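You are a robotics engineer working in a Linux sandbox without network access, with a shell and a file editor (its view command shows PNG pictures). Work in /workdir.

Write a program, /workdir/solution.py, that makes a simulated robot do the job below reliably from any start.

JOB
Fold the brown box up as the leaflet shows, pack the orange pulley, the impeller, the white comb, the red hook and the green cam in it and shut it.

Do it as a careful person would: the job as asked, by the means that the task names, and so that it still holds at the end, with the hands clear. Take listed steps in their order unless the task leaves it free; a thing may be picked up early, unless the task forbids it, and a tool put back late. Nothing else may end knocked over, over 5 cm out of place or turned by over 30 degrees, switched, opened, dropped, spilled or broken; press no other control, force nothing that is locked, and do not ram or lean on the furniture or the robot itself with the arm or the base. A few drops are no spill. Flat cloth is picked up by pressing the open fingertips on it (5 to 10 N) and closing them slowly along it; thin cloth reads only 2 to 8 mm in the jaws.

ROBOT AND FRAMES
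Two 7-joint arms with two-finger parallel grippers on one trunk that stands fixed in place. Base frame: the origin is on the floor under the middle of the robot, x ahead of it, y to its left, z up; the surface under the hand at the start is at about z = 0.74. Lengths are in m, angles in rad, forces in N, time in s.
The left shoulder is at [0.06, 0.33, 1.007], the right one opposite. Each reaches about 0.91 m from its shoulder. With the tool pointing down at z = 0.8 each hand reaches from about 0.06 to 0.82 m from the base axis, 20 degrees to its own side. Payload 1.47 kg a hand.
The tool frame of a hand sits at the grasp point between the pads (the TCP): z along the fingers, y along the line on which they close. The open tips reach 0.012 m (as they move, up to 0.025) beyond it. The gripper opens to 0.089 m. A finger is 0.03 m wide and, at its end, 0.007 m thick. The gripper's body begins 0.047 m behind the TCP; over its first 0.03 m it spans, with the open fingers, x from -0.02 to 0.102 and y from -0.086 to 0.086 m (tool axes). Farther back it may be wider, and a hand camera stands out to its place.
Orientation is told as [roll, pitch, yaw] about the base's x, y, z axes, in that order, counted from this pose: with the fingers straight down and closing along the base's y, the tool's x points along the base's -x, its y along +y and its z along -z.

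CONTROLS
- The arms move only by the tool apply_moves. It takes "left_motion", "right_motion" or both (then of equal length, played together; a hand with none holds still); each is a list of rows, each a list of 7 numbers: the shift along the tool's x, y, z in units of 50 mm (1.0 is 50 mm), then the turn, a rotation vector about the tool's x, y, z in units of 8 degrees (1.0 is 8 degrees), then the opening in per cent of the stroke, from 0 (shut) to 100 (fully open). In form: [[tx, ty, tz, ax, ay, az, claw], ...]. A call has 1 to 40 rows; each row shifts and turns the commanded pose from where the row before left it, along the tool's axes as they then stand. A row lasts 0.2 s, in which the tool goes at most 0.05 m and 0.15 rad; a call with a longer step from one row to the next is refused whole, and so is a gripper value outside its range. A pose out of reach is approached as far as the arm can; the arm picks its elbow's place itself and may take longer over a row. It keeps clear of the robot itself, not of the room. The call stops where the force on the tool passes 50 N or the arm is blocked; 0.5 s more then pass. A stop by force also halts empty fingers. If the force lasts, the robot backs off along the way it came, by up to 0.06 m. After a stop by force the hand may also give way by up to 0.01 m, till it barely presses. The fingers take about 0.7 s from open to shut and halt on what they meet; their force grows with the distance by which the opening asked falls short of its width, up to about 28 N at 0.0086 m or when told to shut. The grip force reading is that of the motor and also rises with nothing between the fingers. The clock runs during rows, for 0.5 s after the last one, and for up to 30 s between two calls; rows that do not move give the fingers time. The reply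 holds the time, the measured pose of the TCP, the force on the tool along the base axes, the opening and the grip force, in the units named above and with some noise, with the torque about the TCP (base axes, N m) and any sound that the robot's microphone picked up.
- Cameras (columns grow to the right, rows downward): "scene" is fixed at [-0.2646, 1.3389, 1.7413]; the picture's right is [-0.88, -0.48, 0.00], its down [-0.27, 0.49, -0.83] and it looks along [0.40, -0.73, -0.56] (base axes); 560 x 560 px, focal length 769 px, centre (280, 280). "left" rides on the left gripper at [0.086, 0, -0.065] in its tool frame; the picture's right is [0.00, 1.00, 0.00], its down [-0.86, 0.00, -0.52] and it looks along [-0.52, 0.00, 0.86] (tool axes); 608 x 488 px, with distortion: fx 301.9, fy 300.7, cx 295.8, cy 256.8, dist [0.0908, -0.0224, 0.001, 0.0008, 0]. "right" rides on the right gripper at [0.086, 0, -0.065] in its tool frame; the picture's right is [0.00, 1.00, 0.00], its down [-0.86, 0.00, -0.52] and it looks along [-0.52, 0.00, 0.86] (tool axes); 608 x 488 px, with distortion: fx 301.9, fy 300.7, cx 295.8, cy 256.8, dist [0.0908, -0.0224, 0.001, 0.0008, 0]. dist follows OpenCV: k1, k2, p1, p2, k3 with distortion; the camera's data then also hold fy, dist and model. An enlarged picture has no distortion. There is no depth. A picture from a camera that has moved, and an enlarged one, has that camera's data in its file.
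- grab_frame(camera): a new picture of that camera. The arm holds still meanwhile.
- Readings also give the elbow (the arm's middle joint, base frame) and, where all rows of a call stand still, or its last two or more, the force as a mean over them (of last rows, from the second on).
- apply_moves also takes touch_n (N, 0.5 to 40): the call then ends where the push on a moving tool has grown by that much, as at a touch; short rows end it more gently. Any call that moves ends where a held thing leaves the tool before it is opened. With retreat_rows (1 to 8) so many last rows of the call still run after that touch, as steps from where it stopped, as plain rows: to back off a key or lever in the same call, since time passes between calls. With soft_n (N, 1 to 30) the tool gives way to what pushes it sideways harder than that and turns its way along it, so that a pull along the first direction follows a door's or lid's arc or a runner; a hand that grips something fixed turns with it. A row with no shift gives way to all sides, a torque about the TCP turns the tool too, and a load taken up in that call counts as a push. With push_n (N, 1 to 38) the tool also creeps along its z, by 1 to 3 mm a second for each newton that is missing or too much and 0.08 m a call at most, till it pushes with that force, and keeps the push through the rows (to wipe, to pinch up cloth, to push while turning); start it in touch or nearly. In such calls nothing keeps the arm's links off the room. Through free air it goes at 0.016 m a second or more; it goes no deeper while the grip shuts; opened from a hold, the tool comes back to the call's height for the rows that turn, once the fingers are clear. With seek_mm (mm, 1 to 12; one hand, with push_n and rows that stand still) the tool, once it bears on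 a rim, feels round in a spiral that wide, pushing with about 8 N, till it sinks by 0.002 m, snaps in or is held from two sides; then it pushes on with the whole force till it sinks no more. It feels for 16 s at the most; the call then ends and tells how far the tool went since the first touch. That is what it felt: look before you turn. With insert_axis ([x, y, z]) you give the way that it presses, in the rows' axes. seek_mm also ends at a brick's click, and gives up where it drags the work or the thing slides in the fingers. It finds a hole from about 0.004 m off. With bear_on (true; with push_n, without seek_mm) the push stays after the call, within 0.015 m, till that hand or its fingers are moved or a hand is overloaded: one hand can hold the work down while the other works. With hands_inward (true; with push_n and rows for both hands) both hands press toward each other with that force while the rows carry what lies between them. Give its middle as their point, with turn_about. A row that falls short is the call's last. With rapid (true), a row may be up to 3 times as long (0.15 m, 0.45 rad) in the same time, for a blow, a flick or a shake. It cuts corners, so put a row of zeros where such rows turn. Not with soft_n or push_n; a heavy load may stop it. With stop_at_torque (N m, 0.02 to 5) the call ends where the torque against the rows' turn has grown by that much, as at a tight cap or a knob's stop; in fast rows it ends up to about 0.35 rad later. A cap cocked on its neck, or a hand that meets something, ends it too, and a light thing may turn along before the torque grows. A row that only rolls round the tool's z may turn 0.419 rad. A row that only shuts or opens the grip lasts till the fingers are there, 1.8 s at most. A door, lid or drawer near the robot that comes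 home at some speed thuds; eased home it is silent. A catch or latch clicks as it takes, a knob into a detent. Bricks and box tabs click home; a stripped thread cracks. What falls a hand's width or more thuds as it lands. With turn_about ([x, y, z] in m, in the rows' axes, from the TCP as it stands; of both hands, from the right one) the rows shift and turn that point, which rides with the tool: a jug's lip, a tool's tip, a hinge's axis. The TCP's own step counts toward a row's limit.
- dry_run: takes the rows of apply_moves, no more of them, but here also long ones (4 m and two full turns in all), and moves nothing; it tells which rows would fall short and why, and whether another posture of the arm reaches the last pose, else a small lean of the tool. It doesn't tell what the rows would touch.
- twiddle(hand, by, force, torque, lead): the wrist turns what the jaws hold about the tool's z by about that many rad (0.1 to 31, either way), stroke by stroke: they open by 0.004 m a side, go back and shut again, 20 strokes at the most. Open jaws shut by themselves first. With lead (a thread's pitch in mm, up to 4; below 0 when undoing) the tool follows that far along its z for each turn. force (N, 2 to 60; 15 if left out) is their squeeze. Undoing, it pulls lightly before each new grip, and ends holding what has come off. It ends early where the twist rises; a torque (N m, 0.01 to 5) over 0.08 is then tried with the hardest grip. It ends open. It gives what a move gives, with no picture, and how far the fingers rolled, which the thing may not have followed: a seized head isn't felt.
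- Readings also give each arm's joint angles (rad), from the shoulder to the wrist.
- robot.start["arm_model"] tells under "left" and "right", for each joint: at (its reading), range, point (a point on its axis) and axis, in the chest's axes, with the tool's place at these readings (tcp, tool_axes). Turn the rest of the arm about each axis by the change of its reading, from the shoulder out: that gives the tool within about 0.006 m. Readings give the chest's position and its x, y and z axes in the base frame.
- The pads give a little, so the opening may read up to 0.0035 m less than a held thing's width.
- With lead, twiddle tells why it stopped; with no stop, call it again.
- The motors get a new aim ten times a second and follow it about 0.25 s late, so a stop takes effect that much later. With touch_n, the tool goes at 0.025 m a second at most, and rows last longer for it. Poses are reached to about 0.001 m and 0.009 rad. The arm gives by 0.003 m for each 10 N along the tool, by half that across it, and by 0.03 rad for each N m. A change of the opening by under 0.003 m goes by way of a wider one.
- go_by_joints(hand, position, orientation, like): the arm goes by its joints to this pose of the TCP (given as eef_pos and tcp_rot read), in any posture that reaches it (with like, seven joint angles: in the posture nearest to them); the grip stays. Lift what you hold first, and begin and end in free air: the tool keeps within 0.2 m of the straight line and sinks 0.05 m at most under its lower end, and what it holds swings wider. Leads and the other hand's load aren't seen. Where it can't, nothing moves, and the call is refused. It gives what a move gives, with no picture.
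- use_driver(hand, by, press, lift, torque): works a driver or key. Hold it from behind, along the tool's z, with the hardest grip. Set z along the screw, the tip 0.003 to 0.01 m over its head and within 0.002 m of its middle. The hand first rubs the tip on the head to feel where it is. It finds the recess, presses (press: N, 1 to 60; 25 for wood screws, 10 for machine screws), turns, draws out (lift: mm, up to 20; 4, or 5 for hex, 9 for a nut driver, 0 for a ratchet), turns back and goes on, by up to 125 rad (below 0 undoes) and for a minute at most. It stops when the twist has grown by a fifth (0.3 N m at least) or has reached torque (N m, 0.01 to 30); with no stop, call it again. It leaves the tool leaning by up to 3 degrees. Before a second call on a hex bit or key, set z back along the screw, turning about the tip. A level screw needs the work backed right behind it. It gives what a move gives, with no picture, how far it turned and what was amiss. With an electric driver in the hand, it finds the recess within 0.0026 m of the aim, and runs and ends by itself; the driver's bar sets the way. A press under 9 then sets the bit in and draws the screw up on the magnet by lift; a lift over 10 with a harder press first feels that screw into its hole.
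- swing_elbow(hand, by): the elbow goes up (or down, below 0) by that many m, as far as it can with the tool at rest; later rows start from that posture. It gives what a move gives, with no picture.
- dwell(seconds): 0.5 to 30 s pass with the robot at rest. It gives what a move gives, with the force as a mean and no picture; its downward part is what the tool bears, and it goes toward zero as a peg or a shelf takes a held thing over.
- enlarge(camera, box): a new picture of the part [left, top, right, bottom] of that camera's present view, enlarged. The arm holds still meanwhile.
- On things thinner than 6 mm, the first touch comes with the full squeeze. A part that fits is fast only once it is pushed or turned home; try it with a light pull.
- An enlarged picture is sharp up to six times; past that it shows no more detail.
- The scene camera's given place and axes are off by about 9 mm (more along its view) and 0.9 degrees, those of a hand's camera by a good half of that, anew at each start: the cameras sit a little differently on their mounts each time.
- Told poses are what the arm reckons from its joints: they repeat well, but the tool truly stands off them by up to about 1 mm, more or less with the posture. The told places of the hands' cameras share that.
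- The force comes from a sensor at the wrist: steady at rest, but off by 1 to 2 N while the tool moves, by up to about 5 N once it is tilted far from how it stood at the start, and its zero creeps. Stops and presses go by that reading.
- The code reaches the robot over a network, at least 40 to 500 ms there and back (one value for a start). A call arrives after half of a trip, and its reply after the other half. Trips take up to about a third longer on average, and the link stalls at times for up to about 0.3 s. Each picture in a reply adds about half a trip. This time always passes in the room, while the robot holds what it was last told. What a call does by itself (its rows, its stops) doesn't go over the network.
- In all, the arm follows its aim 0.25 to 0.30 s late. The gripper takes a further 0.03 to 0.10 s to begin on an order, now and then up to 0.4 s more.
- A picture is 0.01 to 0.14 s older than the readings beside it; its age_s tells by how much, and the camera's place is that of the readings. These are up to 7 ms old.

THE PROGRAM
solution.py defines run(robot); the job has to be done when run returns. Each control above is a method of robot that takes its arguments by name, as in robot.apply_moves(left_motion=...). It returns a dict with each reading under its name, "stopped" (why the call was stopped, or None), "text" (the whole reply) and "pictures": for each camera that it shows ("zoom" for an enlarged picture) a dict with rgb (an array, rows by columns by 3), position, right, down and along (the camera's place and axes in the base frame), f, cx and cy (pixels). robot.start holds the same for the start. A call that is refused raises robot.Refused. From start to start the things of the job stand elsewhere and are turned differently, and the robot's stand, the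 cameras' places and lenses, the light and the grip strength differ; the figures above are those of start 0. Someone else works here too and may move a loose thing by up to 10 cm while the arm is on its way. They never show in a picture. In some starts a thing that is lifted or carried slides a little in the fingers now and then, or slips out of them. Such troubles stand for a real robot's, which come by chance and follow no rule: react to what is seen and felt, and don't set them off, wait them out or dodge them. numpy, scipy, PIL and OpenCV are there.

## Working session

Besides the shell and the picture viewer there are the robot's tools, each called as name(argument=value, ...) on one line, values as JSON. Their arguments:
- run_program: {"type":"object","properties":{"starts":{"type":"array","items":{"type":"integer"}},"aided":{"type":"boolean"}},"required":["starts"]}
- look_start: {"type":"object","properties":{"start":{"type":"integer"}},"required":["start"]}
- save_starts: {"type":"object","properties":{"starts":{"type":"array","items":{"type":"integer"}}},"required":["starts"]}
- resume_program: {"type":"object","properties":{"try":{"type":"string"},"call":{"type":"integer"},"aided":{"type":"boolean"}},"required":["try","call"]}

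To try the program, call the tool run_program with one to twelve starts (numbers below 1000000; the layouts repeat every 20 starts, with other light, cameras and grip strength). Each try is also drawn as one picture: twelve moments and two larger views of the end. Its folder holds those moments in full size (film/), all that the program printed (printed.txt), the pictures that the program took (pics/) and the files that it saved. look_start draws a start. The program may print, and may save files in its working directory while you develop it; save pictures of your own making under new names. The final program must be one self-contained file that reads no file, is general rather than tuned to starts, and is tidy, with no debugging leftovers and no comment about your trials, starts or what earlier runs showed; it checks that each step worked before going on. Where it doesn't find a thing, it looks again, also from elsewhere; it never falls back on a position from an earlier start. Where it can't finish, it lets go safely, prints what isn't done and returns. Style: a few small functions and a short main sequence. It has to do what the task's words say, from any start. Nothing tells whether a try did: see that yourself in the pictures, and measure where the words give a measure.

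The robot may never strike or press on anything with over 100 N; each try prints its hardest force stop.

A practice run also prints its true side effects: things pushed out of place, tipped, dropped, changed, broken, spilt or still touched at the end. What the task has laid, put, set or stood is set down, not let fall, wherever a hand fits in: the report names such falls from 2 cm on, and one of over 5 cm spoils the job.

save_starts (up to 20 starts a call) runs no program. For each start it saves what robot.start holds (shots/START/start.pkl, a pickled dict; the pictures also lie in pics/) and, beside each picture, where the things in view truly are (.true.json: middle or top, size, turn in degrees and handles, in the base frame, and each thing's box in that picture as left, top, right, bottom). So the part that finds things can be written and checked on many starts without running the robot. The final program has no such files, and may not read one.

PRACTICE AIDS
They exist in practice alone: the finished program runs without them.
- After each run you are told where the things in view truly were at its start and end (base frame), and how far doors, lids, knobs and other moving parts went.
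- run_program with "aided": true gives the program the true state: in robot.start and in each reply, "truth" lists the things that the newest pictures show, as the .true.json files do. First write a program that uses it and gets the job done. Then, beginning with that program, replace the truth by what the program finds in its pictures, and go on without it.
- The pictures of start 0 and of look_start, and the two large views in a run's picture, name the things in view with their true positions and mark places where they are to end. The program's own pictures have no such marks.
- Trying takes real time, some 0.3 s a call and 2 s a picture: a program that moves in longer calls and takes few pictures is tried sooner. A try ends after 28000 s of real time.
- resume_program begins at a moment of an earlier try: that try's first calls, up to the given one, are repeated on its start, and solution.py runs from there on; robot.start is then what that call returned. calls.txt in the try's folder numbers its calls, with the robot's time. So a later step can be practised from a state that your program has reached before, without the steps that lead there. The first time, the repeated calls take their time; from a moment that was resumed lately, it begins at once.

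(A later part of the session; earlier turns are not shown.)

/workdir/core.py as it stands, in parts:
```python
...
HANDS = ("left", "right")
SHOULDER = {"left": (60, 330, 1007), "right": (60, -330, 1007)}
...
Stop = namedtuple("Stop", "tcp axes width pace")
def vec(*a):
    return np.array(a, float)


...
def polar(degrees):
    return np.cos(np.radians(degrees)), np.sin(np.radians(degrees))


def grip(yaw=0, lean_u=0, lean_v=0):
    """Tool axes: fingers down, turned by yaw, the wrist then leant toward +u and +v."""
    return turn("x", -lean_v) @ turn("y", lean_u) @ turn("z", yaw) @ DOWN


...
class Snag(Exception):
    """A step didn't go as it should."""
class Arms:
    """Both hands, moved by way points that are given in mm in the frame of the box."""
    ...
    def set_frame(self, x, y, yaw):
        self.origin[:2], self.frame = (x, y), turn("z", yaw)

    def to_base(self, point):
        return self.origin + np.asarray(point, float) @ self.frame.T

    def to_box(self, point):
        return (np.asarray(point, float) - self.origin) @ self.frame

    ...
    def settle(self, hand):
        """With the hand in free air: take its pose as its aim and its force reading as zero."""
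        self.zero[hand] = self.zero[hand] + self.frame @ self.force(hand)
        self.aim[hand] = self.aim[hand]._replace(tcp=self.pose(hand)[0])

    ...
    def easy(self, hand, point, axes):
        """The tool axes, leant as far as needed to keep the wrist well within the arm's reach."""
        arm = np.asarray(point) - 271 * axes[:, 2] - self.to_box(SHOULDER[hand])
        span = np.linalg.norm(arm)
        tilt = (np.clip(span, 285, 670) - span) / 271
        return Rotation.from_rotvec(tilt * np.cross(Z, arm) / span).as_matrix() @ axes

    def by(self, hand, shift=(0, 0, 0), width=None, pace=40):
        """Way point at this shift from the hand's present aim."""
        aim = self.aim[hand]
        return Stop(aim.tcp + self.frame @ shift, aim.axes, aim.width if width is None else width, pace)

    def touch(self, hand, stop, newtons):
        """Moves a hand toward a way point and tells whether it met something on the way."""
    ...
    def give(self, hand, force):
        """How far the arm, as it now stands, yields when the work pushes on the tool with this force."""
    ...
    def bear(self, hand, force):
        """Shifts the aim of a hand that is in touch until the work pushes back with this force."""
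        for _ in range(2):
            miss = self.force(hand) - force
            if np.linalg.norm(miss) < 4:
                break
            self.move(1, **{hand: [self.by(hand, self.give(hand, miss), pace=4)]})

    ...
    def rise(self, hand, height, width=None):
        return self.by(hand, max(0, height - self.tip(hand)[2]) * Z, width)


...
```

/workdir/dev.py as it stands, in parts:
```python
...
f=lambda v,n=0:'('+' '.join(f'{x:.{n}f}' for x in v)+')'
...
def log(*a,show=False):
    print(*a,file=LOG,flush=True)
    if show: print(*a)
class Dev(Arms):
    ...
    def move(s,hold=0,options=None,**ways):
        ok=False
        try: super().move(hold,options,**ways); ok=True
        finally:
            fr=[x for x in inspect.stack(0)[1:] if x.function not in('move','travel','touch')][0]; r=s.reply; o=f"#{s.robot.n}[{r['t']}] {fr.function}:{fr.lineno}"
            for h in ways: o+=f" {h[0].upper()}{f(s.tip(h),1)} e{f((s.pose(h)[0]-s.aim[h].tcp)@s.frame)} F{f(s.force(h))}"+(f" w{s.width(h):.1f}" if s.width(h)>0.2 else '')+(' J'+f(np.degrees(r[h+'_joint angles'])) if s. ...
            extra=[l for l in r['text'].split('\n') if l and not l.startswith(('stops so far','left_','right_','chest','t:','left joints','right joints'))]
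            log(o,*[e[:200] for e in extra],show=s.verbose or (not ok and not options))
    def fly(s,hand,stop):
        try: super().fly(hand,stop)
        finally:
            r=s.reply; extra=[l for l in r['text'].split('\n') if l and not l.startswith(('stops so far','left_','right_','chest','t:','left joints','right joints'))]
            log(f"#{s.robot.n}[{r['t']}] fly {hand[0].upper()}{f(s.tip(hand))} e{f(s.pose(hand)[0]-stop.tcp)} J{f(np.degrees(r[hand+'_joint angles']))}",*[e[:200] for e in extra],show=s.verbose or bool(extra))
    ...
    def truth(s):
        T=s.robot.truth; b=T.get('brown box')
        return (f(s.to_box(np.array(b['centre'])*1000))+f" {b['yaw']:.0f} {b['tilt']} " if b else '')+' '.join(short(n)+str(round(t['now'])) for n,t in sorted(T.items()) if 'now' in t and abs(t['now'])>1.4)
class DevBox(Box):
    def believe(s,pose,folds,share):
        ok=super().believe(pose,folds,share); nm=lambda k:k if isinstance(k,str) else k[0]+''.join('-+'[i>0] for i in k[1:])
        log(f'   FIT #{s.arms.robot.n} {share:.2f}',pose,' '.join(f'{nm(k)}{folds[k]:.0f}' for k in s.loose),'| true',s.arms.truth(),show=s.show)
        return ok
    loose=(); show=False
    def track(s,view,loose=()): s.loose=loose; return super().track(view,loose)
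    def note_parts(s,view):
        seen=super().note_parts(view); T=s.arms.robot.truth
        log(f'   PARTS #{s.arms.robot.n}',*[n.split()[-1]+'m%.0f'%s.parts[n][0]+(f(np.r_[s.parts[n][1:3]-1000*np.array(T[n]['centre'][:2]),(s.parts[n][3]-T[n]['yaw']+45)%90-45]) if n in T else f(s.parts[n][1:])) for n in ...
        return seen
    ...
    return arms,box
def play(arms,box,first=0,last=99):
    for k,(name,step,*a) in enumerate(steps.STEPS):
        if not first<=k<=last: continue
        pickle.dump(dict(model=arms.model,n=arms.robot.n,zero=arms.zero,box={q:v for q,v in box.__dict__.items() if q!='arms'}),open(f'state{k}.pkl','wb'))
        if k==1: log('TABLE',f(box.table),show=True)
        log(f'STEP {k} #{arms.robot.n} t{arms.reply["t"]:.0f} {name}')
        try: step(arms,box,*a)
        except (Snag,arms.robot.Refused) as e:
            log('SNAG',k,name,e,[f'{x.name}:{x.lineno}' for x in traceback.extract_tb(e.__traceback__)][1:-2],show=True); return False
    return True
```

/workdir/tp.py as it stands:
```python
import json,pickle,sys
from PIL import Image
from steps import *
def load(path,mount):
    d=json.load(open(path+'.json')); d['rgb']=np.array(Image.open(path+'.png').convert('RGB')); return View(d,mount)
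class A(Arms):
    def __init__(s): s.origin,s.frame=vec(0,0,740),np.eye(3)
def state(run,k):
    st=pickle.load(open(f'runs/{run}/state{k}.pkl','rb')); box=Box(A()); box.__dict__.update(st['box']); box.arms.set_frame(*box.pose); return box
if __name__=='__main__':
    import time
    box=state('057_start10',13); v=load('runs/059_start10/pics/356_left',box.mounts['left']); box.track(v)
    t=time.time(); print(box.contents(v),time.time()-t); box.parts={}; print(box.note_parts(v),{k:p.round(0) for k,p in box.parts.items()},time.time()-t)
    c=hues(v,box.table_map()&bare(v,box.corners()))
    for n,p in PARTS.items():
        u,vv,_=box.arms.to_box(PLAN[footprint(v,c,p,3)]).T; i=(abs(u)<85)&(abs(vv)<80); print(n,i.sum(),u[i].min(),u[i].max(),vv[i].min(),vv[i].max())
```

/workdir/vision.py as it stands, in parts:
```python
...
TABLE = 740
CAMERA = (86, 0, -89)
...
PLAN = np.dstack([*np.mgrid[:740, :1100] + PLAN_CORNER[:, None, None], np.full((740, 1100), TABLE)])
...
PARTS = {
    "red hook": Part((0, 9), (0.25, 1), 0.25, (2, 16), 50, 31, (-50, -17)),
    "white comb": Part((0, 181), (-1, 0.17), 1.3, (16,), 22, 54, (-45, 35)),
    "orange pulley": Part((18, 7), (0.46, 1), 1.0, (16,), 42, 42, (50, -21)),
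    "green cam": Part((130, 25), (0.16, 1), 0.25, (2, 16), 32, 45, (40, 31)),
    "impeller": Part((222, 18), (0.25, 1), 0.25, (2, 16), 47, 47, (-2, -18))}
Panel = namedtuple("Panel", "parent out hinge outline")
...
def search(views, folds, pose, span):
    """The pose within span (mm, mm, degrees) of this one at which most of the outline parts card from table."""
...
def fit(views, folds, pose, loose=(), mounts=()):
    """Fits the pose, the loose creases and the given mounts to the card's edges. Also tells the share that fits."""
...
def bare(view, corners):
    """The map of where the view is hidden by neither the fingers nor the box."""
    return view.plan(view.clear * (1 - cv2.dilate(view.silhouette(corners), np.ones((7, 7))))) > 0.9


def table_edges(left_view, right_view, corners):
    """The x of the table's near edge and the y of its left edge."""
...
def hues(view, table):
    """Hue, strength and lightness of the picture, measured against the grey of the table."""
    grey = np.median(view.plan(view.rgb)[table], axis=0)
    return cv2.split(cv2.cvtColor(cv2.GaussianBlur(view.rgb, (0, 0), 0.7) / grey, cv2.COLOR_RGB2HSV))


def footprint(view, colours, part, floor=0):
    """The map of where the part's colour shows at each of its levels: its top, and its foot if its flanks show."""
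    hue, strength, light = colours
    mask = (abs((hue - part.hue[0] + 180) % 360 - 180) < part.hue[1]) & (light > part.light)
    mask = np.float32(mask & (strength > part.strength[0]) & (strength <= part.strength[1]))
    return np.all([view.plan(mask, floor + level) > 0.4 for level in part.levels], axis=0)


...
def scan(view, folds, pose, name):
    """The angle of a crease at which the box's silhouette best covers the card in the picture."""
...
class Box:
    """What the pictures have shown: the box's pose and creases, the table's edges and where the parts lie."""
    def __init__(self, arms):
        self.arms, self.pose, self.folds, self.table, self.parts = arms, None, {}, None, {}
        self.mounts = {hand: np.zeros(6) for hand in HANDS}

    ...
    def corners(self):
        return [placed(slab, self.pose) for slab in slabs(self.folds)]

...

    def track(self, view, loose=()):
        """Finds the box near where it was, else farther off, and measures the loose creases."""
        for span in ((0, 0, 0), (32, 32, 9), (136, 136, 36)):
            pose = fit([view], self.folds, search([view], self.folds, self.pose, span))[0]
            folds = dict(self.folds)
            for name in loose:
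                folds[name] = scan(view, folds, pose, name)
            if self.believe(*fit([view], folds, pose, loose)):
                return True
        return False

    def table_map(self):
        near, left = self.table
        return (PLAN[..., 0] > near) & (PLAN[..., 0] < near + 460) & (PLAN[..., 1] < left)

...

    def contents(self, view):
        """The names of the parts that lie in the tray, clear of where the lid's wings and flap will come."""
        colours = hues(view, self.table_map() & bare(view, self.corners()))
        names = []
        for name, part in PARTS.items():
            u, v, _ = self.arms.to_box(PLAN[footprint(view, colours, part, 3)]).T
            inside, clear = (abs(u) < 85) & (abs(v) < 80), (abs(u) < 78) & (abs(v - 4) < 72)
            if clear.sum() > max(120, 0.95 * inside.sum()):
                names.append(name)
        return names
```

```bash
cd /workdir && cp steps.py old/steps6.py && cp vision.py old/vision6.py && cp core.py old/core6.py
cat > steps.py <<'E'
from vision import *
from contextlib import suppress


def park(arms, left=90, right=None, middle=0):
    """Takes the hands up and apart to either side of this v, and turns them to these yaws."""
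    arms.move(**{hand: [arms.rise(hand, 170, 0)] for hand in HANDS})
    for hand, yaw, v in zip(HANDS, (left, right), (250, -200)):
        axes = arms.frame.T @ arms.aim[hand].axes if yaw is None else grip(yaw)
        arms.fly(hand, arms.at((0, middle + v, 220), axes))


def let_go(arms):
    """Sets down what a hand still carries, loosens the fingers and lifts both hands off the work."""
    for hand in HANDS:
        with suppress(Snag):
            if arms.carrying and arms.width(hand) > 12:
                arms.touch(hand, arms.by(hand, -arms.tip(hand)[2] * Z, pace=5), 5)
    arms.carrying = False
    for hand in HANDS:
        width = min(arms.width(hand) + 10, 88)
        with suppress(Snag):
            arms.move(**{hand: [arms.by(hand, 2 * Z, width, 1), arms.by(hand, 70 * Z, width, 10)]})


def look(arms, box, expected=None, middle=0, yaw=90, lean=18, camera=(0, 0, 320)):
    """Looks at the box, measures where it is and the creases that should have moved, and gives the view."""
    park(arms, yaw, middle=middle)
    for shift in ((0, 0, 0), (30, 40, 80), (-30, -40, 80)):
        arms.move(left=[arms.at(middle * V + camera + shift, grip(yaw, 0, lean), offset=CAMERA)])
        view = box.view("left")
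        if box.track(view, expected or {}):
            return view
    raise Snag("the box isn't seen as it should be")


def survey(arms, box):
    """Views the blank with each camera from two sides, which also tells how the cameras sit on the hands."""
    def view_from(hand, x, y, z, axes):
        arms.fly(hand, arms.at(arms.to_box((x, y, TABLE + z + height)), arms.frame.T @ axes))
        return box.view(hand)

    for height in (0, 40, -30):
        arms.move(**{hand: [arms.rise(hand, 260, 0)] for hand in HANDS})
        views = [view_from("right", 400, -170, 300, grip(0, 15)), view_from("left", 400, 190, 300, grip(0, 15)),
                 view_from("left", 440, 200, 250, grip(180, -10)), view_from("left", 400, 450, 280, grip(90)),
                 view_from("right", 400, 0, 300, grip(0, 15, -10)), view_from("right", 440, 50, 250, grip(180, -10, -10))]
        pose = search([views[1], views[4]], {}, vec(440, 120, 0), (176, 176, 51))
        if box.believe(*fit(views, {}, pose, mounts=list(box.mounts.values()))):
            box.table = table_edges(views[1], views[0], box.corners())
            for view in views:
                box.note_parts(view)
            return


def surveyed(arms, box):
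    return box.table is not None


def work_spot(box, ys, liked, zones):
    """A pose for the box with table all round its sides and no part in these zones (u, v, half sizes)."""
    def worth(y):
        gaps = [np.linalg.norm(np.maximum(abs(spot[1:3] - (x + u, y + v)) - half, 0))
                for spot in box.parts.values() for u, v, *half in zones]
        return min(gaps + [32]) - 0.02 * abs(y - liked)

    x = max(box.table[0] + 163, 375)
    return vec(x, max(ys, key=worth), 0)


def bring(arms, box, goal, drag):
    for _ in range(5):
        if np.all(abs(box.pose - goal) < (8, 12, 4.5)):
            return
        drag(arms, box, goal)
        box.pose = goal
        look(arms, box)
    raise Snag("the box doesn't slide into place")


def drag_blank(arms, box, goal):
    """Drags the blank under a finger of each hand, turning a little beyond the goal since the fingers slip."""
    spots = {"left": (vec(55, 122, 0), grip(180, 0, 15)), "right": (-165 * V, grip(180, 0, -15))}
    park(arms, 180, 180)
    ways, holds = {hand: [] for hand in HANDS}, {}
    for hand, (spot, axes) in spots.items():
        hold_down(arms, hand, spot, arms.easy(hand, spot, axes), newtons=10)
        holds[hand] = arms.to_box(arms.aim[hand].tcp), arms.frame.T @ arms.aim[hand].axes
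    for pose in np.linspace(box.pose, goal - (0, 0, 0.2 * box.pose[2]), 5)[1:]:
        arms.set_frame(*pose)
        for hand, (tcp, axes) in holds.items():
            ways[hand].append(Stop(arms.to_base(tcp), arms.frame @ axes, 0, 10))
    arms.move(**ways)
    arms.move(**{hand: [arms.by(hand, 16 * Z, pace=6)] for hand in HANDS})


def drag_tray(arms, box, goal):
    wall, axes = vec(0, -78, 30), grip(180)
    park(arms, right=180)
    arms.move(right=[arms.at(wall + 60 * Z, axes, 40), arms.at(wall, axes, 40, 15), arms.at(wall, axes)])
    arms.set_frame(*goal)
    arms.move(right=[arms.at(wall, axes, 0, 15), arms.at(wall, axes, 40), arms.at(wall + 70 * Z, axes, 40)])


def square_blank(arms, box):
    zones = [(0, -97, 87, 97), (0, 0, 140, 138), (0, -212, 20, 20), (0, 0, 178, 20)]
    bring(arms, box, work_spot(box, range(170, 241, 5), 180, zones), drag_blank)


def hold_down(arms, hand, point, axes, width=0, brace=(0, 0, 0), newtons=25):
    force = newtons * Z + brace
    arms.move(**{hand: [arms.at(point + 85 * Z, axes, width), arms.at(point + 14 * Z, axes, width, 15)]})
    arms.settle(hand)
    card = point + 3 * Z
    arms.move(1, **{hand: [arms.at(card, axes, width, 4), arms.at(card - 0.8 * arms.give(hand, force), axes, width, 4)]})
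    arms.bear(hand, force)


def let_up(arms, hand):
    tip, axes, width = arms.tip(hand), arms.frame.T @ arms.aim[hand].axes, arms.aim[hand].width
    width += 8 * (width > 0)
    arms.move(**{hand: [arms.by(hand, 4 * Z, width), arms.at(tip + 3 * Z, axes, width, 5),
                        arms.at(tip + 90 * Z, axes, width)]})


def press_edge(arms, hand, hinge, out, length, axes, newtons):
    """Sets a shut hand on the table and presses it against a panel's edge. Gives a maker of way points for it."""
    nose, slack = (-15 * np.sign(axes[:, 0] @ out), -4 * np.sign(round(axes[2, 1], 3)), 0), 0

    def at(distance, z, pace=40, load=0, lift=0):
        point = hinge + (distance + slack) * out + z * Z - arms.give(hand, load * out + lift * Z)
        return arms.at(point, axes, 0, pace, nose)

    arms.move(**{hand: [at(length + 7, 85), at(length + 7, 6, 15)]})
    arms.settle(hand)
    arms.move(1, **{hand: [at(length + 7, -0.7, 3), at(length, -0.7, 3), at(length, -0.7, 2.5, newtons)]})
    if arms.force(hand) @ out > 2:
        arms.bear(hand, newtons * out + 2 * Z)
        slack = np.clip((arms.tip(hand, nose) - hinge) @ out - length, -5, 5)
    return at


def fold_panel(arms, hand, hinge, out, length, axes, angle):
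    """Raises a flat panel a little by its edge, gets under it and holds it bent far over, as card springs back."""
    at, lever = press_edge(arms, hand, hinge, out, length, axes, 13), 0.8 * length
    way = [at(length * c, length * s, 4, 13) for c, s in map(polar, (8, 16, 24, 32))]
    way += [at(length + 8, length * 0.53, 8), at(length + 8, 1, 15), at(length, 1, 5, 10)]
    way += [at(length * c, length * s - 10, 6, 10) for c, s in map(polar, range(20, 56, 7))]
    way += [at(lever * c + 1.5 * s, lever * s - 1.5 * c, 10, 6) for c, s in map(polar, np.linspace(70, angle - 20, 5))]
    c, s = polar(angle)
    arms.move(22, **{hand: way + [at(lever * c, lever * s + 3, 4, 10 * s, -10 * c)]})
    arms.move(**{hand: [at(-15, 50, 15), at(10, 90, 20)]})


def fold_edgewise(arms, s, middle, half_width, length, lean, angle):
    """Folds the panel on the near (-1) or far (1) edge of the base or the lid, which the other hand holds down."""
    hand, holder = HANDS[::s]
    park(arms, 180, 0, 0.9 * middle)
    hold_down(arms, holder, middle * V - 45 * s * U, grip(90 - 90 * s, 0, -25 * s), brace=-4 * s * U)
    fold_panel(arms, hand, middle * V + half_width * s * U, s * U, length, grip(90 + 90 * s, 0, lean * s), angle)
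    let_up(arms, holder)


def fold_side(arms, box, s):
    square_blank(arms, box)
    fold_edgewise(arms, s, 0, 86.5, 53, 15, 147)


def side_stands(arms, box, s):
    look(arms, box, {("side", s): 85, ("ear", s, -1): -12, ("ear", s, 1): -12})
    return box.folds["side", s] > 72


def sweep_ear(arms, hand, s, e, axes):
    """Sweeps an ear round with one finger and pinches it against its side to crease it."""
    def at(du, dv, z=20, width=0, pace=15):
        point, finger = vec(s * (86.5 + du), e * (78.5 + dv), z), (0, -np.sign(s * axes[0, 1]) * (width / 2 + 4), 0)
        return arms.at(point, arms.easy(hand, point + s * width / 2 * U, axes), width, pace, finger)

    arms.move(12, **{hand: [at(48, 35, 90, pace=40), at(48, 35), at(48, 35), at(18, 58), at(0, 61), at(-23, 55),
                            at(-40, 38), at(-42, 34, 20, 76, 1.2), at(-46, 15, 20, 76), at(-42, -10, 20, 76),
                            at(-24, -25, 20, 26, 3)]})
    arms.move(**{hand: [at(-76, -25, 20, 84, 8), at(-66, -25, 20, 84, 6), at(-66, -25, 90, 84, 30)]})


def fold_ears(arms, box, e):
    """Folds in the two ears at the front (-1) or the back (1)."""
    hand, holder = HANDS[::e]
    park(arms, 270, 90)
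    hold_down(arms, holder, (-70 if e > 0 else 45) * V, grip(180 - 90 * e, 0, -10 * e), 50)
    for s in (-1, 1):
        if box.folds["ear", s, e] < 50:
            sweep_ear(arms, hand, s, e, grip(180 + 90 * e, 0, 8 * e))
    let_up(arms, holder)


def ears_in(arms, box, e):
    look(arms, box, {name: 85 for s in (-1, 1) for name in (("side", s), ("ear", s, e))})
    return min(box.folds["ear", s, e] for s in (-1, 1)) > 50


def raise_front(arms):
    """Lifts the front wall by the inner wall's edge, on an arc that keeps the finger pressed against it."""
    at = press_edge(arms, "right", -81.5 * V, -V, 110, grip(90), 11)
    arc = zip((11, 22, 33, 45, 57, 68, 81, 90), (109.5, 107.5, 106, 105, 104, 103.5, 103, 102), (11, 9, 7, 6, 5, 4, 4, 4))
    way = [at(np.sqrt(radius ** 2 - z ** 2), z, 4, load) for z, radius, load in arc]
    arms.move(10, right=way + [at(30, 96, 6, 3), at(12, 98, 6, 3), at(-3, 97, 6, 3)])
    arms.move(right=[at(40, 98, 15), at(80, 90, 15), at(115, 85, 20)])


def roll_front(arms):
    """One finger backs the front wall while the other rolls the inner wall over the ears and down."""
    def jaws(outer, inner, pace=6):
        a, b = (vec(0, -81.5 - distance, z) for distance, z in (outer, inner))
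        lean = np.degrees(np.arctan2(b[2] - a[2], b[1] - a[1]))
        return arms.at((a + b) / 2, grip(180, 0, -lean), np.linalg.norm(b - a), pace)

    arms.move(right=[jaws((138, 50), (103, 85), 20), jaws((123, 40), (88, 75), 10)])
    arms.settle("right")
    arms.move(right=[jaws((88, 50), (53, 85)), jaws((53, 60), (18, 95)), jaws((25, 62), (-10, 97))])
    for outer, inner in [((13, 49), (-24, 84)), ((7, 40), (-27, 68)), ((5, 35), (-24, 57)), ((4, 30), (-21, 50)),
                         ((3, 27), (-21, 40)), ((2.5, 20), (-26, 28)), ((2.5, 12), (-33, 14)), ((2, 12), (-24, 12)),
                         ((1.5, 13), (-16, 13)), ((1.5, 13), (-9, 13))]:
        arms.move(1, right=[jaws(outer, inner)])
        if arms.force("right")[2] > 32:
            raise Snag("the inner wall jams")
    arms.move(2, right=[arms.at((0, -78, 13), grip(180), 0, 4)])
    arms.move(right=[arms.at((0, -78, z), grip(180), 30, pace) for z, pace in ((18, 4), (20, 4), (75, 40))])


def fold_front(arms, box):
    """Raises and rolls the front wall, then presses on its top till the tabs click into their slots."""
    park(arms, 270, 90 + 90 * (box.folds.get("inner", 0) > 80))
    hold_down(arms, "left", 45 * V, grip(270, 0, 10), 50)
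    if box.folds.get("inner", 0) <= 80:
        arms.clicks = 0
        raise_front(arms)
        roll_front(arms)
    for u, z in ((0, 51), (-45, 49), (45, 49)):
        if arms.clicks < 2:
            arms.move(2, right=[arms.at((u, -74, height), grip(180), 0, pace) for height, pace in ((80, 8), (60, 5), (z, 2))])
            arms.move(right=[arms.at((u, -74, 80), grip(180))])
    let_up(arms, "left")


def front_locked(arms, box):
    walls = {name: 89 for s in (-1, 1) for name in (("side", s), ("ear", s, -1))}
    look(arms, box, {"front": 90, "rim": 82, "inner": 98, **walls})
    return box.folds["front"] > 84 and arms.clicks >= 2


def fold_back(arms, box):
    """Draws the lid onto the table, then creases the back wall by pinning it and tipping the tray up."""
    if box.folds.get("base", 0) < 5:
        last = int(min(130, box.table[1] - 360))
        zones = [(0, 0, 90, 85), (0, -102, 20, 20), (0, 227, 165, 20)]
        bring(arms, box, work_spot(box, range(last, min(last, 20) - 1, -5), 50, zones), drag_tray)
    park(arms, 180, 90)
    hold_down(arms, "left", vec(-8, 108, 0), grip(180, 0, 35), brace=4 * V)
    at = press_edge(arms, "right", 81.5 * V, -V, 164.5, grip(90), 9)

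    def arc(angles, load, radius=164.5):
        return [at(radius * c - 6 * s, radius * s + 6 * c, 10, load * c, load * s) for c, s in map(polar, angles)]

    arms.move(15, right=arc(range(0, 91, 9), 9))
    arms.move(right=arc((80, 70, 60), 6) + arc([50], 0, 170) + arc([45], 0, 200))
    let_up(arms, "left")


def back_creased(arms, box):
    look(arms, box, {"base": 38, "back": 38}, 120)
    return box.folds["back"] > 25


def fold_wing(arms, box, s):
    fold_edgewise(arms, s, 227, 82, 44.5, 20, 155)


def wing_stands(arms, box, s):
    look(arms, box, {("wing", s): 95}, 200)
    return box.folds["wing", s] > 84


def fold_flap(arms, box):
    """Folds the flap only part way, so that its spring will hold it against the front wall."""
    park(arms, 270, 0, 200)
    hold_down(arms, "right", 190 * V, grip(0, 0, -25), brace=-4 * V)
    fold_panel(arms, "left", 288 * V, V, 44, grip(270), 103)
    let_up(arms, "right")


def flap_stands(arms, box):
    look(arms, box, {"flap": 62}, 230)
    return box.folds["flap"] > 48


def lower_tray(arms, box):
    park(arms, 180, 90, 150)
    arc = [vec(0, 81.5 - 160 * c + 56 * s, 1.5 + 160 * s + 56 * c) for c, s in map(polar, range(60, -1, -10))]
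    arms.move(right=[arms.at(point, grip(90), 0, 15) for point in arc])


def tray_level(arms, box):
    look(arms, box, {"base": 0, "back": box.folds["back"]}, 40)
    return box.folds["base"] < 6


def span(hand, point):
    return np.linalg.norm(point[:2] - SHOULDER[hand][:2])


def grip_room(box, name, yaw, tray):
    """The least gap that the fingers and the camera keep to other parts and to the box, if that lies at tray."""
    spot, ahead, across = box.parts[name][1:3], vec(*polar(yaw)), vec(*polar(yaw + 90))
    fingers = vec(*[spot + a * ahead + side * (PARTS[name].width / 2 + out) * across
                    for out in (12, 23, 34) for side in (-1, 1) for a in (-16, 16)])
    u, v = (fingers - tray).T
    camera = spot - 102 * ahead - tray
    gaps = [*abs(np.maximum(abs(u) - 86.5, -78 - v)) - 4, max(abs(camera[0]) - 115, 70 - camera[1])]
    gaps += [np.linalg.norm(fingers[:4] - other[1:3], axis=1).min() - 22 for key, other in box.parts.items() if key != name]
    return min(gaps)


def plan_grip(arms, box, name):
    """The hand, the place of its tips, its axes, and how far the tray should first slide to make room."""
    part, spot = PARTS[name], box.parts[name][1:3]
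    hand = "left" if span("right", spot) > max(675, span("left", spot)) else "right"
    liked = np.degrees(np.arctan2(*(spot - SHOULDER[hand][:2])[::-1])) + (-35 if hand == "right" else 35)
    yaws = range(0, 360, 10) if part.width == part.length else box.parts[name][3] + vec(90, 270)
    slides = [slide for slide in range(-120, 151, 30) if not slide or not box.holds(spot)
              and 0 < box.pose[1] + slide < 220 and span(hand, box.pose + (40, 30 + slide, 0)) < 700]

    def worth(plan):
        room = grip_room(box, name, plan[0], box.pose[:2] + (0, plan[1]))
        return min(room, 5) + 0.1 * min(room, 20) + 2 * polar(plan[0] - liked)[0] - 0.3 * abs(plan[1]) ** 0.5

    yaw, slide = max(((yaw, slide) for yaw in yaws for slide in slides), key=worth)
    point = arms.to_box((*spot, TABLE + 3 * box.holds(spot)))
    axes = arms.easy(hand, point, arms.frame.T @ grip(yaw))
    return hand, point + (3 + 15 * abs(axes[2, 0]) + part.width / 2 * abs(axes[2, 1])) * Z, axes, slide


def seek_part(arms, box, name):
    """Looks over the table from one place after another till the part is seen."""
    park(arms)
    for x, y, yaw in ((420, -170, -10), (560, -120, -10), (350, -200, -90), (520, 0, -10), (480, -200, -180)):
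        arms.fly("right", arms.at(arms.to_box((x, y, TABLE + 270)), arms.frame.T @ grip(yaw)))
        if name in box.note_parts(box.view("right")):
            return
    if name not in box.note_parts(look(arms, box, middle=100, camera=(0, 0, 420))):
        raise Snag(f"the {name} isn't found")


def hover(arms, box, name):
    """Brings a hand over the part, till the part is seen to lie where it was thought to. Gives the grip."""
    for _ in range(6):
        if name not in box.parts:
            seek_part(arms, box, name)
        hand, point, axes, slide = plan_grip(arms, box, name)
        if slide:
            bring(arms, box, vec(box.pose[0], box.pose[1] + slide, 0), drag_tray)
            continue
        park(arms, 0 if hand == "left" else 90, middle=-60 if hand == "left" else 50)
        arms.move(**{hand: [arms.by(hand, width=88)]})
        arms.fly(hand, arms.at(point + 120 * Z, axes, 88))
        thought = box.parts.pop(name)
        if name in box.note_parts(box.view(hand)) and np.linalg.norm(box.parts[name][1:3] - thought[1:3]) < 10:
            plan = plan_grip(arms, box, name)
            if plan[0] == hand and not plan[3]:
                return plan[:3]
    raise Snag(f"the {name} can't be got at")


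def pick(arms, box, name):
    hand, point, axes = hover(arms, box, name)
    width = PARTS[name].width
    arms.fly(hand, arms.at(point + 120 * Z, axes, 88))
    arms.move(**{hand: [arms.at(point + 60 * Z, axes, width + 18), arms.at(point + 25 * Z, axes, width + 18, 12)]})
    if arms.touch(hand, arms.at(point, axes, width + 18, 5), 6) and arms.tip(hand)[2] > point[2] + 5:
        raise Snag(f"the fingers don't get round the {name}")
    arms.move(2, **{hand: [arms.at(point, axes, width)._replace(width=0)]})
    arms.carrying = True
    if not 12 < arms.width(hand) < width + 12:
        raise Snag(f"the {name} isn't gripped")
    arms.move(**{hand: [arms.by(hand, 90 * Z, pace=20)]})
    return hand


def set_down(arms, hand, name):
    berth, width = vec(*PARTS[name].berth, 0), arms.width(hand)
    axes = arms.easy(hand, berth, grip(0 if arms.aim[hand].axes[0, 0] < 0 else 180))

    def at(z, pace):
        return arms.at(berth + z * Z, axes, width, pace)._replace(width=0)

    arms.fly(hand, at(93, 0))
    arms.move(**{hand: [at(70, 15), at(30, 8)]})
    arms.touch(hand, at(1, 5), 5)
    if arms.tip(hand)[2] > 24 or arms.width(hand) < 12:
        raise Snag(f"the {name} doesn't get down into the box")
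    arms.carrying = False
    arms.move(1, **{hand: [arms.by(hand, width=arms.width(hand) + 9)]})
    arms.move(**{hand: [arms.by(hand, 25 * Z, pace=10), arms.by(hand, 100 * Z)]})


def pack(arms, box):
    for name in PARTS:
        if name not in box.packed:
            attempt(arms, lambda: set_down(arms, pick(arms, box, name), name))
            all_packed(arms, box)


def all_packed(arms, box):
    box.note_contents(look(arms, box, middle=20))
    return len(box.packed) == len(PARTS)


def shut_lid(arms, box):
    """The left hand spans back wall and lid and rolls them shut. The right backs the box and tucks the flap in."""
    def spanning(distance, z, lean, pace=10):
        return arms.at((0, 81.5 + distance, z), grip(180, 0, lean), 60, pace, (0, -30, 0))

    def face(v, z, lean=0, pace=10):
        return arms.at((0, v, z), grip(90, 0, lean), 0, pace, (-15, 0, 0))

    park(arms, 180, 90, 60)
    arms.move(left=[spanning(250, 150, 45, 40), spanning(250, 38, 72, 20)],
              right=[face(-110, 110, -25, 40), face(-100, 40, -25, 15)])
    arms.move(left=[spanning(60, 35, 72, 20), spanning(36, 35, 72), spanning(18, 42, 72), spanning(-1, 45, 72)],
              right=[face(-83, 40, -25)] * 4)
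    arms.move(left=[spanning(-1, 45, 29, 6)])
    arms.move(right=[face(-115, 45, -25), face(-115, 60), face(-72, 60, 0, 4)])
    arms.move(left=[spanning(-1, 45, 15, 3)])
    arms.move(right=[face(-112, 62), face(-112, 42, -20), face(-83, 42, -20, 6)])
    arms.move(10, left=[spanning(-1, 45, 6, 3), spanning(-1, 45, -4, 2)])
    arms.move(left=[arms.by("left", (0, 5, 6), 68, 3), arms.by("left", (0, 30, 120), 68, 8)])
    arms.move(right=[face(-105, 45, -20), face(-105, 150, -20)])


def lid_shut(arms, box):
    inside = {("ear", -1, 1): 90, ("ear", 1, 1): 90, "flap": 88}
    look(arms, box, {"back": 90, "lid": 92, **inside}, yaw=270, lean=25, camera=(0, 250, 270))
    return min(box.folds["back"], box.folds["lid"]) > 86


STEPS = [
    ("find the flat box", survey, surveyed),
    ("fold up the near side", fold_side, side_stands, -1),
    ("fold up the far side", fold_side, side_stands, 1),
    ("fold in the back ears", fold_ears, ears_in, 1),
    ("fold in the front ears", fold_ears, ears_in, -1),
    ("fold and lock the front wall", fold_front, front_locked),
    ("fold the back wall", fold_back, back_creased),
    ("fold the near wing", fold_wing, wing_stands, -1),
    ("fold the far wing", fold_wing, wing_stands, 1),
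    ("fold the lid's flap", fold_flap, flap_stands),
    ("set the tray level", lower_tray, tray_level),
    ("pack the five parts", pack, all_packed),
    ("shut the lid", shut_lid, lid_shut)]


def attempt(arms, action):
    """Runs an action and gives its result. If it hits a snag, says so and lets go."""
    try:
        return action()
    except (Snag, arms.robot.Refused) as trouble:
        print("Snag:", trouble)
        let_go(arms)


def achieve(arms, box, action, check, *args):
    for _ in range(4):
        attempt(arms, lambda: action(arms, box, *args))
        if check(arms, box, *args):
            return True
    return False


def run(robot):
    arms = Arms(robot)
    box = Box(arms)
    for number, (_, *step) in enumerate(STEPS):
        if not attempt(arms, lambda: achieve(arms, box, *step)):
            print("Not done:", "; ".join(job for job, *_ in STEPS[number:]))
            return
    print("The box is folded, packed and shut.")
E
python3 - <<'E'
s=open('vision.py').read()
a=s.index("    def track(self"); b=s.index("    def table_map")
s=s[:a]+'''    def track(self, view, expected):
        """Finds the box near where it was, else farther off, and measures the creases that should have moved."""
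        guesses = [{**self.folds, **expected}] + [{**dict.fromkeys(expected, 0), **self.folds}] * bool(expected)
        for span in ((0, 0, 0), (32, 32, 9), (136, 136, 36)):
            for folds in map(dict, guesses):
                pose = fit([view], folds, search([view], folds, self.pose, span))[0]
                for name in expected:
                    folds[name] = scan(view, folds, pose, name)
                if self.believe(*fit([view], folds, pose, list(expected))):
                    return True
        return False

    def holds(self, spot):
        return bool(np.all(abs(spot - self.pose[:2]) < 80))

'''+s[b:]
a=s.index("    def contents(self")
s=s[:a]+'''    def note_contents(self, view):
        """Notes which parts lie in the tray, clear of where the lid's wings and flap will come."""
        colours, self.packed = hues(view, self.table_map() & bare(view, self.corners())), []
        for name, part in PARTS.items():
            u, v, _ = self.arms.to_box(PLAN[footprint(view, colours, part, 3)]).T
            inside, clear = (abs(u) < 85) & (abs(v) < 80), (abs(u) < 78) & (abs(v - 4) < 72)
            if clear.sum() > max(120, 0.95 * inside.sum()):
                self.packed.append(name)
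        self.note_parts(view)
'''
s=s.replace("self.arms, self.pose, self.folds, self.table, self.parts = arms, None, {}, None, {}","self.arms, self.pose, self.folds, self.table, self.parts, self.packed = arms, None, {}, None, {}, []")
s=s.replace("(-50, -17)","(-52, -17)").replace("(50, -21)","(47, -21)").replace("(-2, -18)","(-4, -18)").replace("(-45, 35)","(-40, 35)").replace("(40, 31)","(36, 31)")
open('vision.py','w').write(s)
s=open('core.py').read()
s=s.replace("np.clip(span, 285, 670)","np.clip(span, 300, 670)")
open('core.py','w').write(s)

s=open('dev.py').read()
s=s.replace("def track(s,view,loose=()): s.loose=loose; return super().track(view,loose)","def track(s,view,loose): s.loose=list(loose); return super().track(view,loose)")
a=s.index("def play(")
s=s[:a]+'''def dev_attempt(arms,action):
    try: return action()
    except (Snag,arms.robot.Refused) as e:
        log(f'SNAG #{arms.robot.n}',e,[f'{x.name}:{x.lineno}' for x in traceback.extract_tb(e.__traceback__) if x.name not in('<lambda>','move','dev_attempt')],show=True); let_go(arms)
steps.attempt=dev_attempt
def play(arms,box,first=0,last=99):
    for k,(name,action,check,*a) in enumerate(steps.STEPS):
        if not first<=k<=last: continue
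        pickle.dump(dict(model=arms.model,n=arms.robot.n,zero=arms.zero,box={q:v for q,v in box.__dict__.items() if q!='arms'}),open(f'state{k}.pkl','wb'))
        if k==1: log('TABLE',f(box.table))
        log(f'STEP {k} #{arms.robot.n} t{arms.reply["t"]:.0f} {name}')
        def checked(*a):
            ok=check(*a)
            if not ok: log('CHECK FAILED',k,name,f'#{arms.robot.n}',box.packed if k==11 else arms.truth(),show=True)
            return ok
        if not dev_attempt(arms,lambda: achieve(arms,box,action,checked,*a)): return False
    return True
'''
open('dev.py','w').write(s)
E
cat > build.py <<'E'
"""builds final.py from core, vision, steps"""
import re
heads,bodies=[],[]
for n in ('core','vision','steps'):
    lines=open(f'/workdir/{n}.py').read().split('\n'); i=0
    while lines[i].startswith(('import ','from ')):
        if not lines[i].endswith('import *'): heads.append(lines[i])
        i+=1
    bodies.append('\n'.join(lines[i:]).strip('\n'))
std=[h for h in heads if h.split()[1] in('re','collections','contextlib','itertools')]; oth=[h for h in heads if h not in std]
key=lambda h:(h.startswith('from'),h)
doc=open('/workdir/doc.txt').read()
open('/workdir/final.py','w').write(doc+'\n'.join(sorted(std,key=key))+'\n\n'+'\n'.join(sorted(oth,key=key))+'\n\n'+'\n\n\n'.join(bodies)+'\n')
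E
cat > doc.txt <<'E'
"""Folds the mailer box in the leaflet's order, packs the five parts in it and shuts it.

Lengths are in mm and angles in degrees. The box's frame lies on the table under the middle of the base panel,
with v toward the lid, u across it (away from the robot) and z up.
"""
E
python3 build.py && python3 -m pyflakes final.py 2>&1 | head; python3 -c "import final"; wc final.py; cat > t5.py <<'E'
from tp import *
for r,k in (('062_start19',13),('062_start9',13),('062_start6',13),('057_start10',13)):
    box=state(r,k)
    for n in box.parts:
        h,p,ax,sl=plan_grip(box.arms,box,n); yaw=np.degrees(np.arctan2(-ax[1,0],-ax[0,0]))
        print(r,n,h,p.round(),round(yaw),sl,round(grip_room(box,n,yaw,box.pose[:2])),round(grip_room(box,n,yaw,box.pose[:2]+(0,sl))))
E
python3 t5.py
```

```text
python3.13: No module named pyflakes
  986  6162 47179 final.py
062_start19 red hook right [ -14. -154.    3.] -38 0 15 15
062_start19 white comb right [  65. -118.    3.] 5 30 -1 9
062_start19 orange pulley right [ -99. -168.    3.] 10 0 29 29
062_start19 green cam right [  52. -174.    3.] 0 0 6 6
062_start19 impeller right [ 177. -216.    3.] -20 0 88 88
062_start9 red hook right [160. -56.   3.] -38 0 21 21
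062_start9 white comb right [ -12. -282.    3.] -35 0 66 66
062_start9 orange pulley right [ 133. -184.    3.] -10 0 24 24
062_start9 green cam left [150.  82.   3.] 51 0 10 10
062_start9 impeller right [ 101. -259.    3.] -20 0 25 25
062_start6 red hook right [ 218. -328.    3.] 13 0 104 104
062_start6 white comb right [202. -92.   3.] -37 0 31 31
062_start6 orange pulley right [  72. -339.    3.] -30 0 94 94
062_start6 green cam right [ 182. -170.    3.] -18 0 31 31
062_start6 impeller right [ -94. -235.    4.] -10 0 93 93
057_start10 red hook right [  74. -229.    3.] 12 0 28 28
057_start10 white comb right [203. -13.   3.] 83 0 66 66
057_start10 orange pulley right [ -50. -136.    3.] 70 0 20 20
057_start10 green cam right [ -14. -242.    3.] -26 0 39 39
057_start10 impeller right [  64. -142.    3.] -60 0 18 18
```

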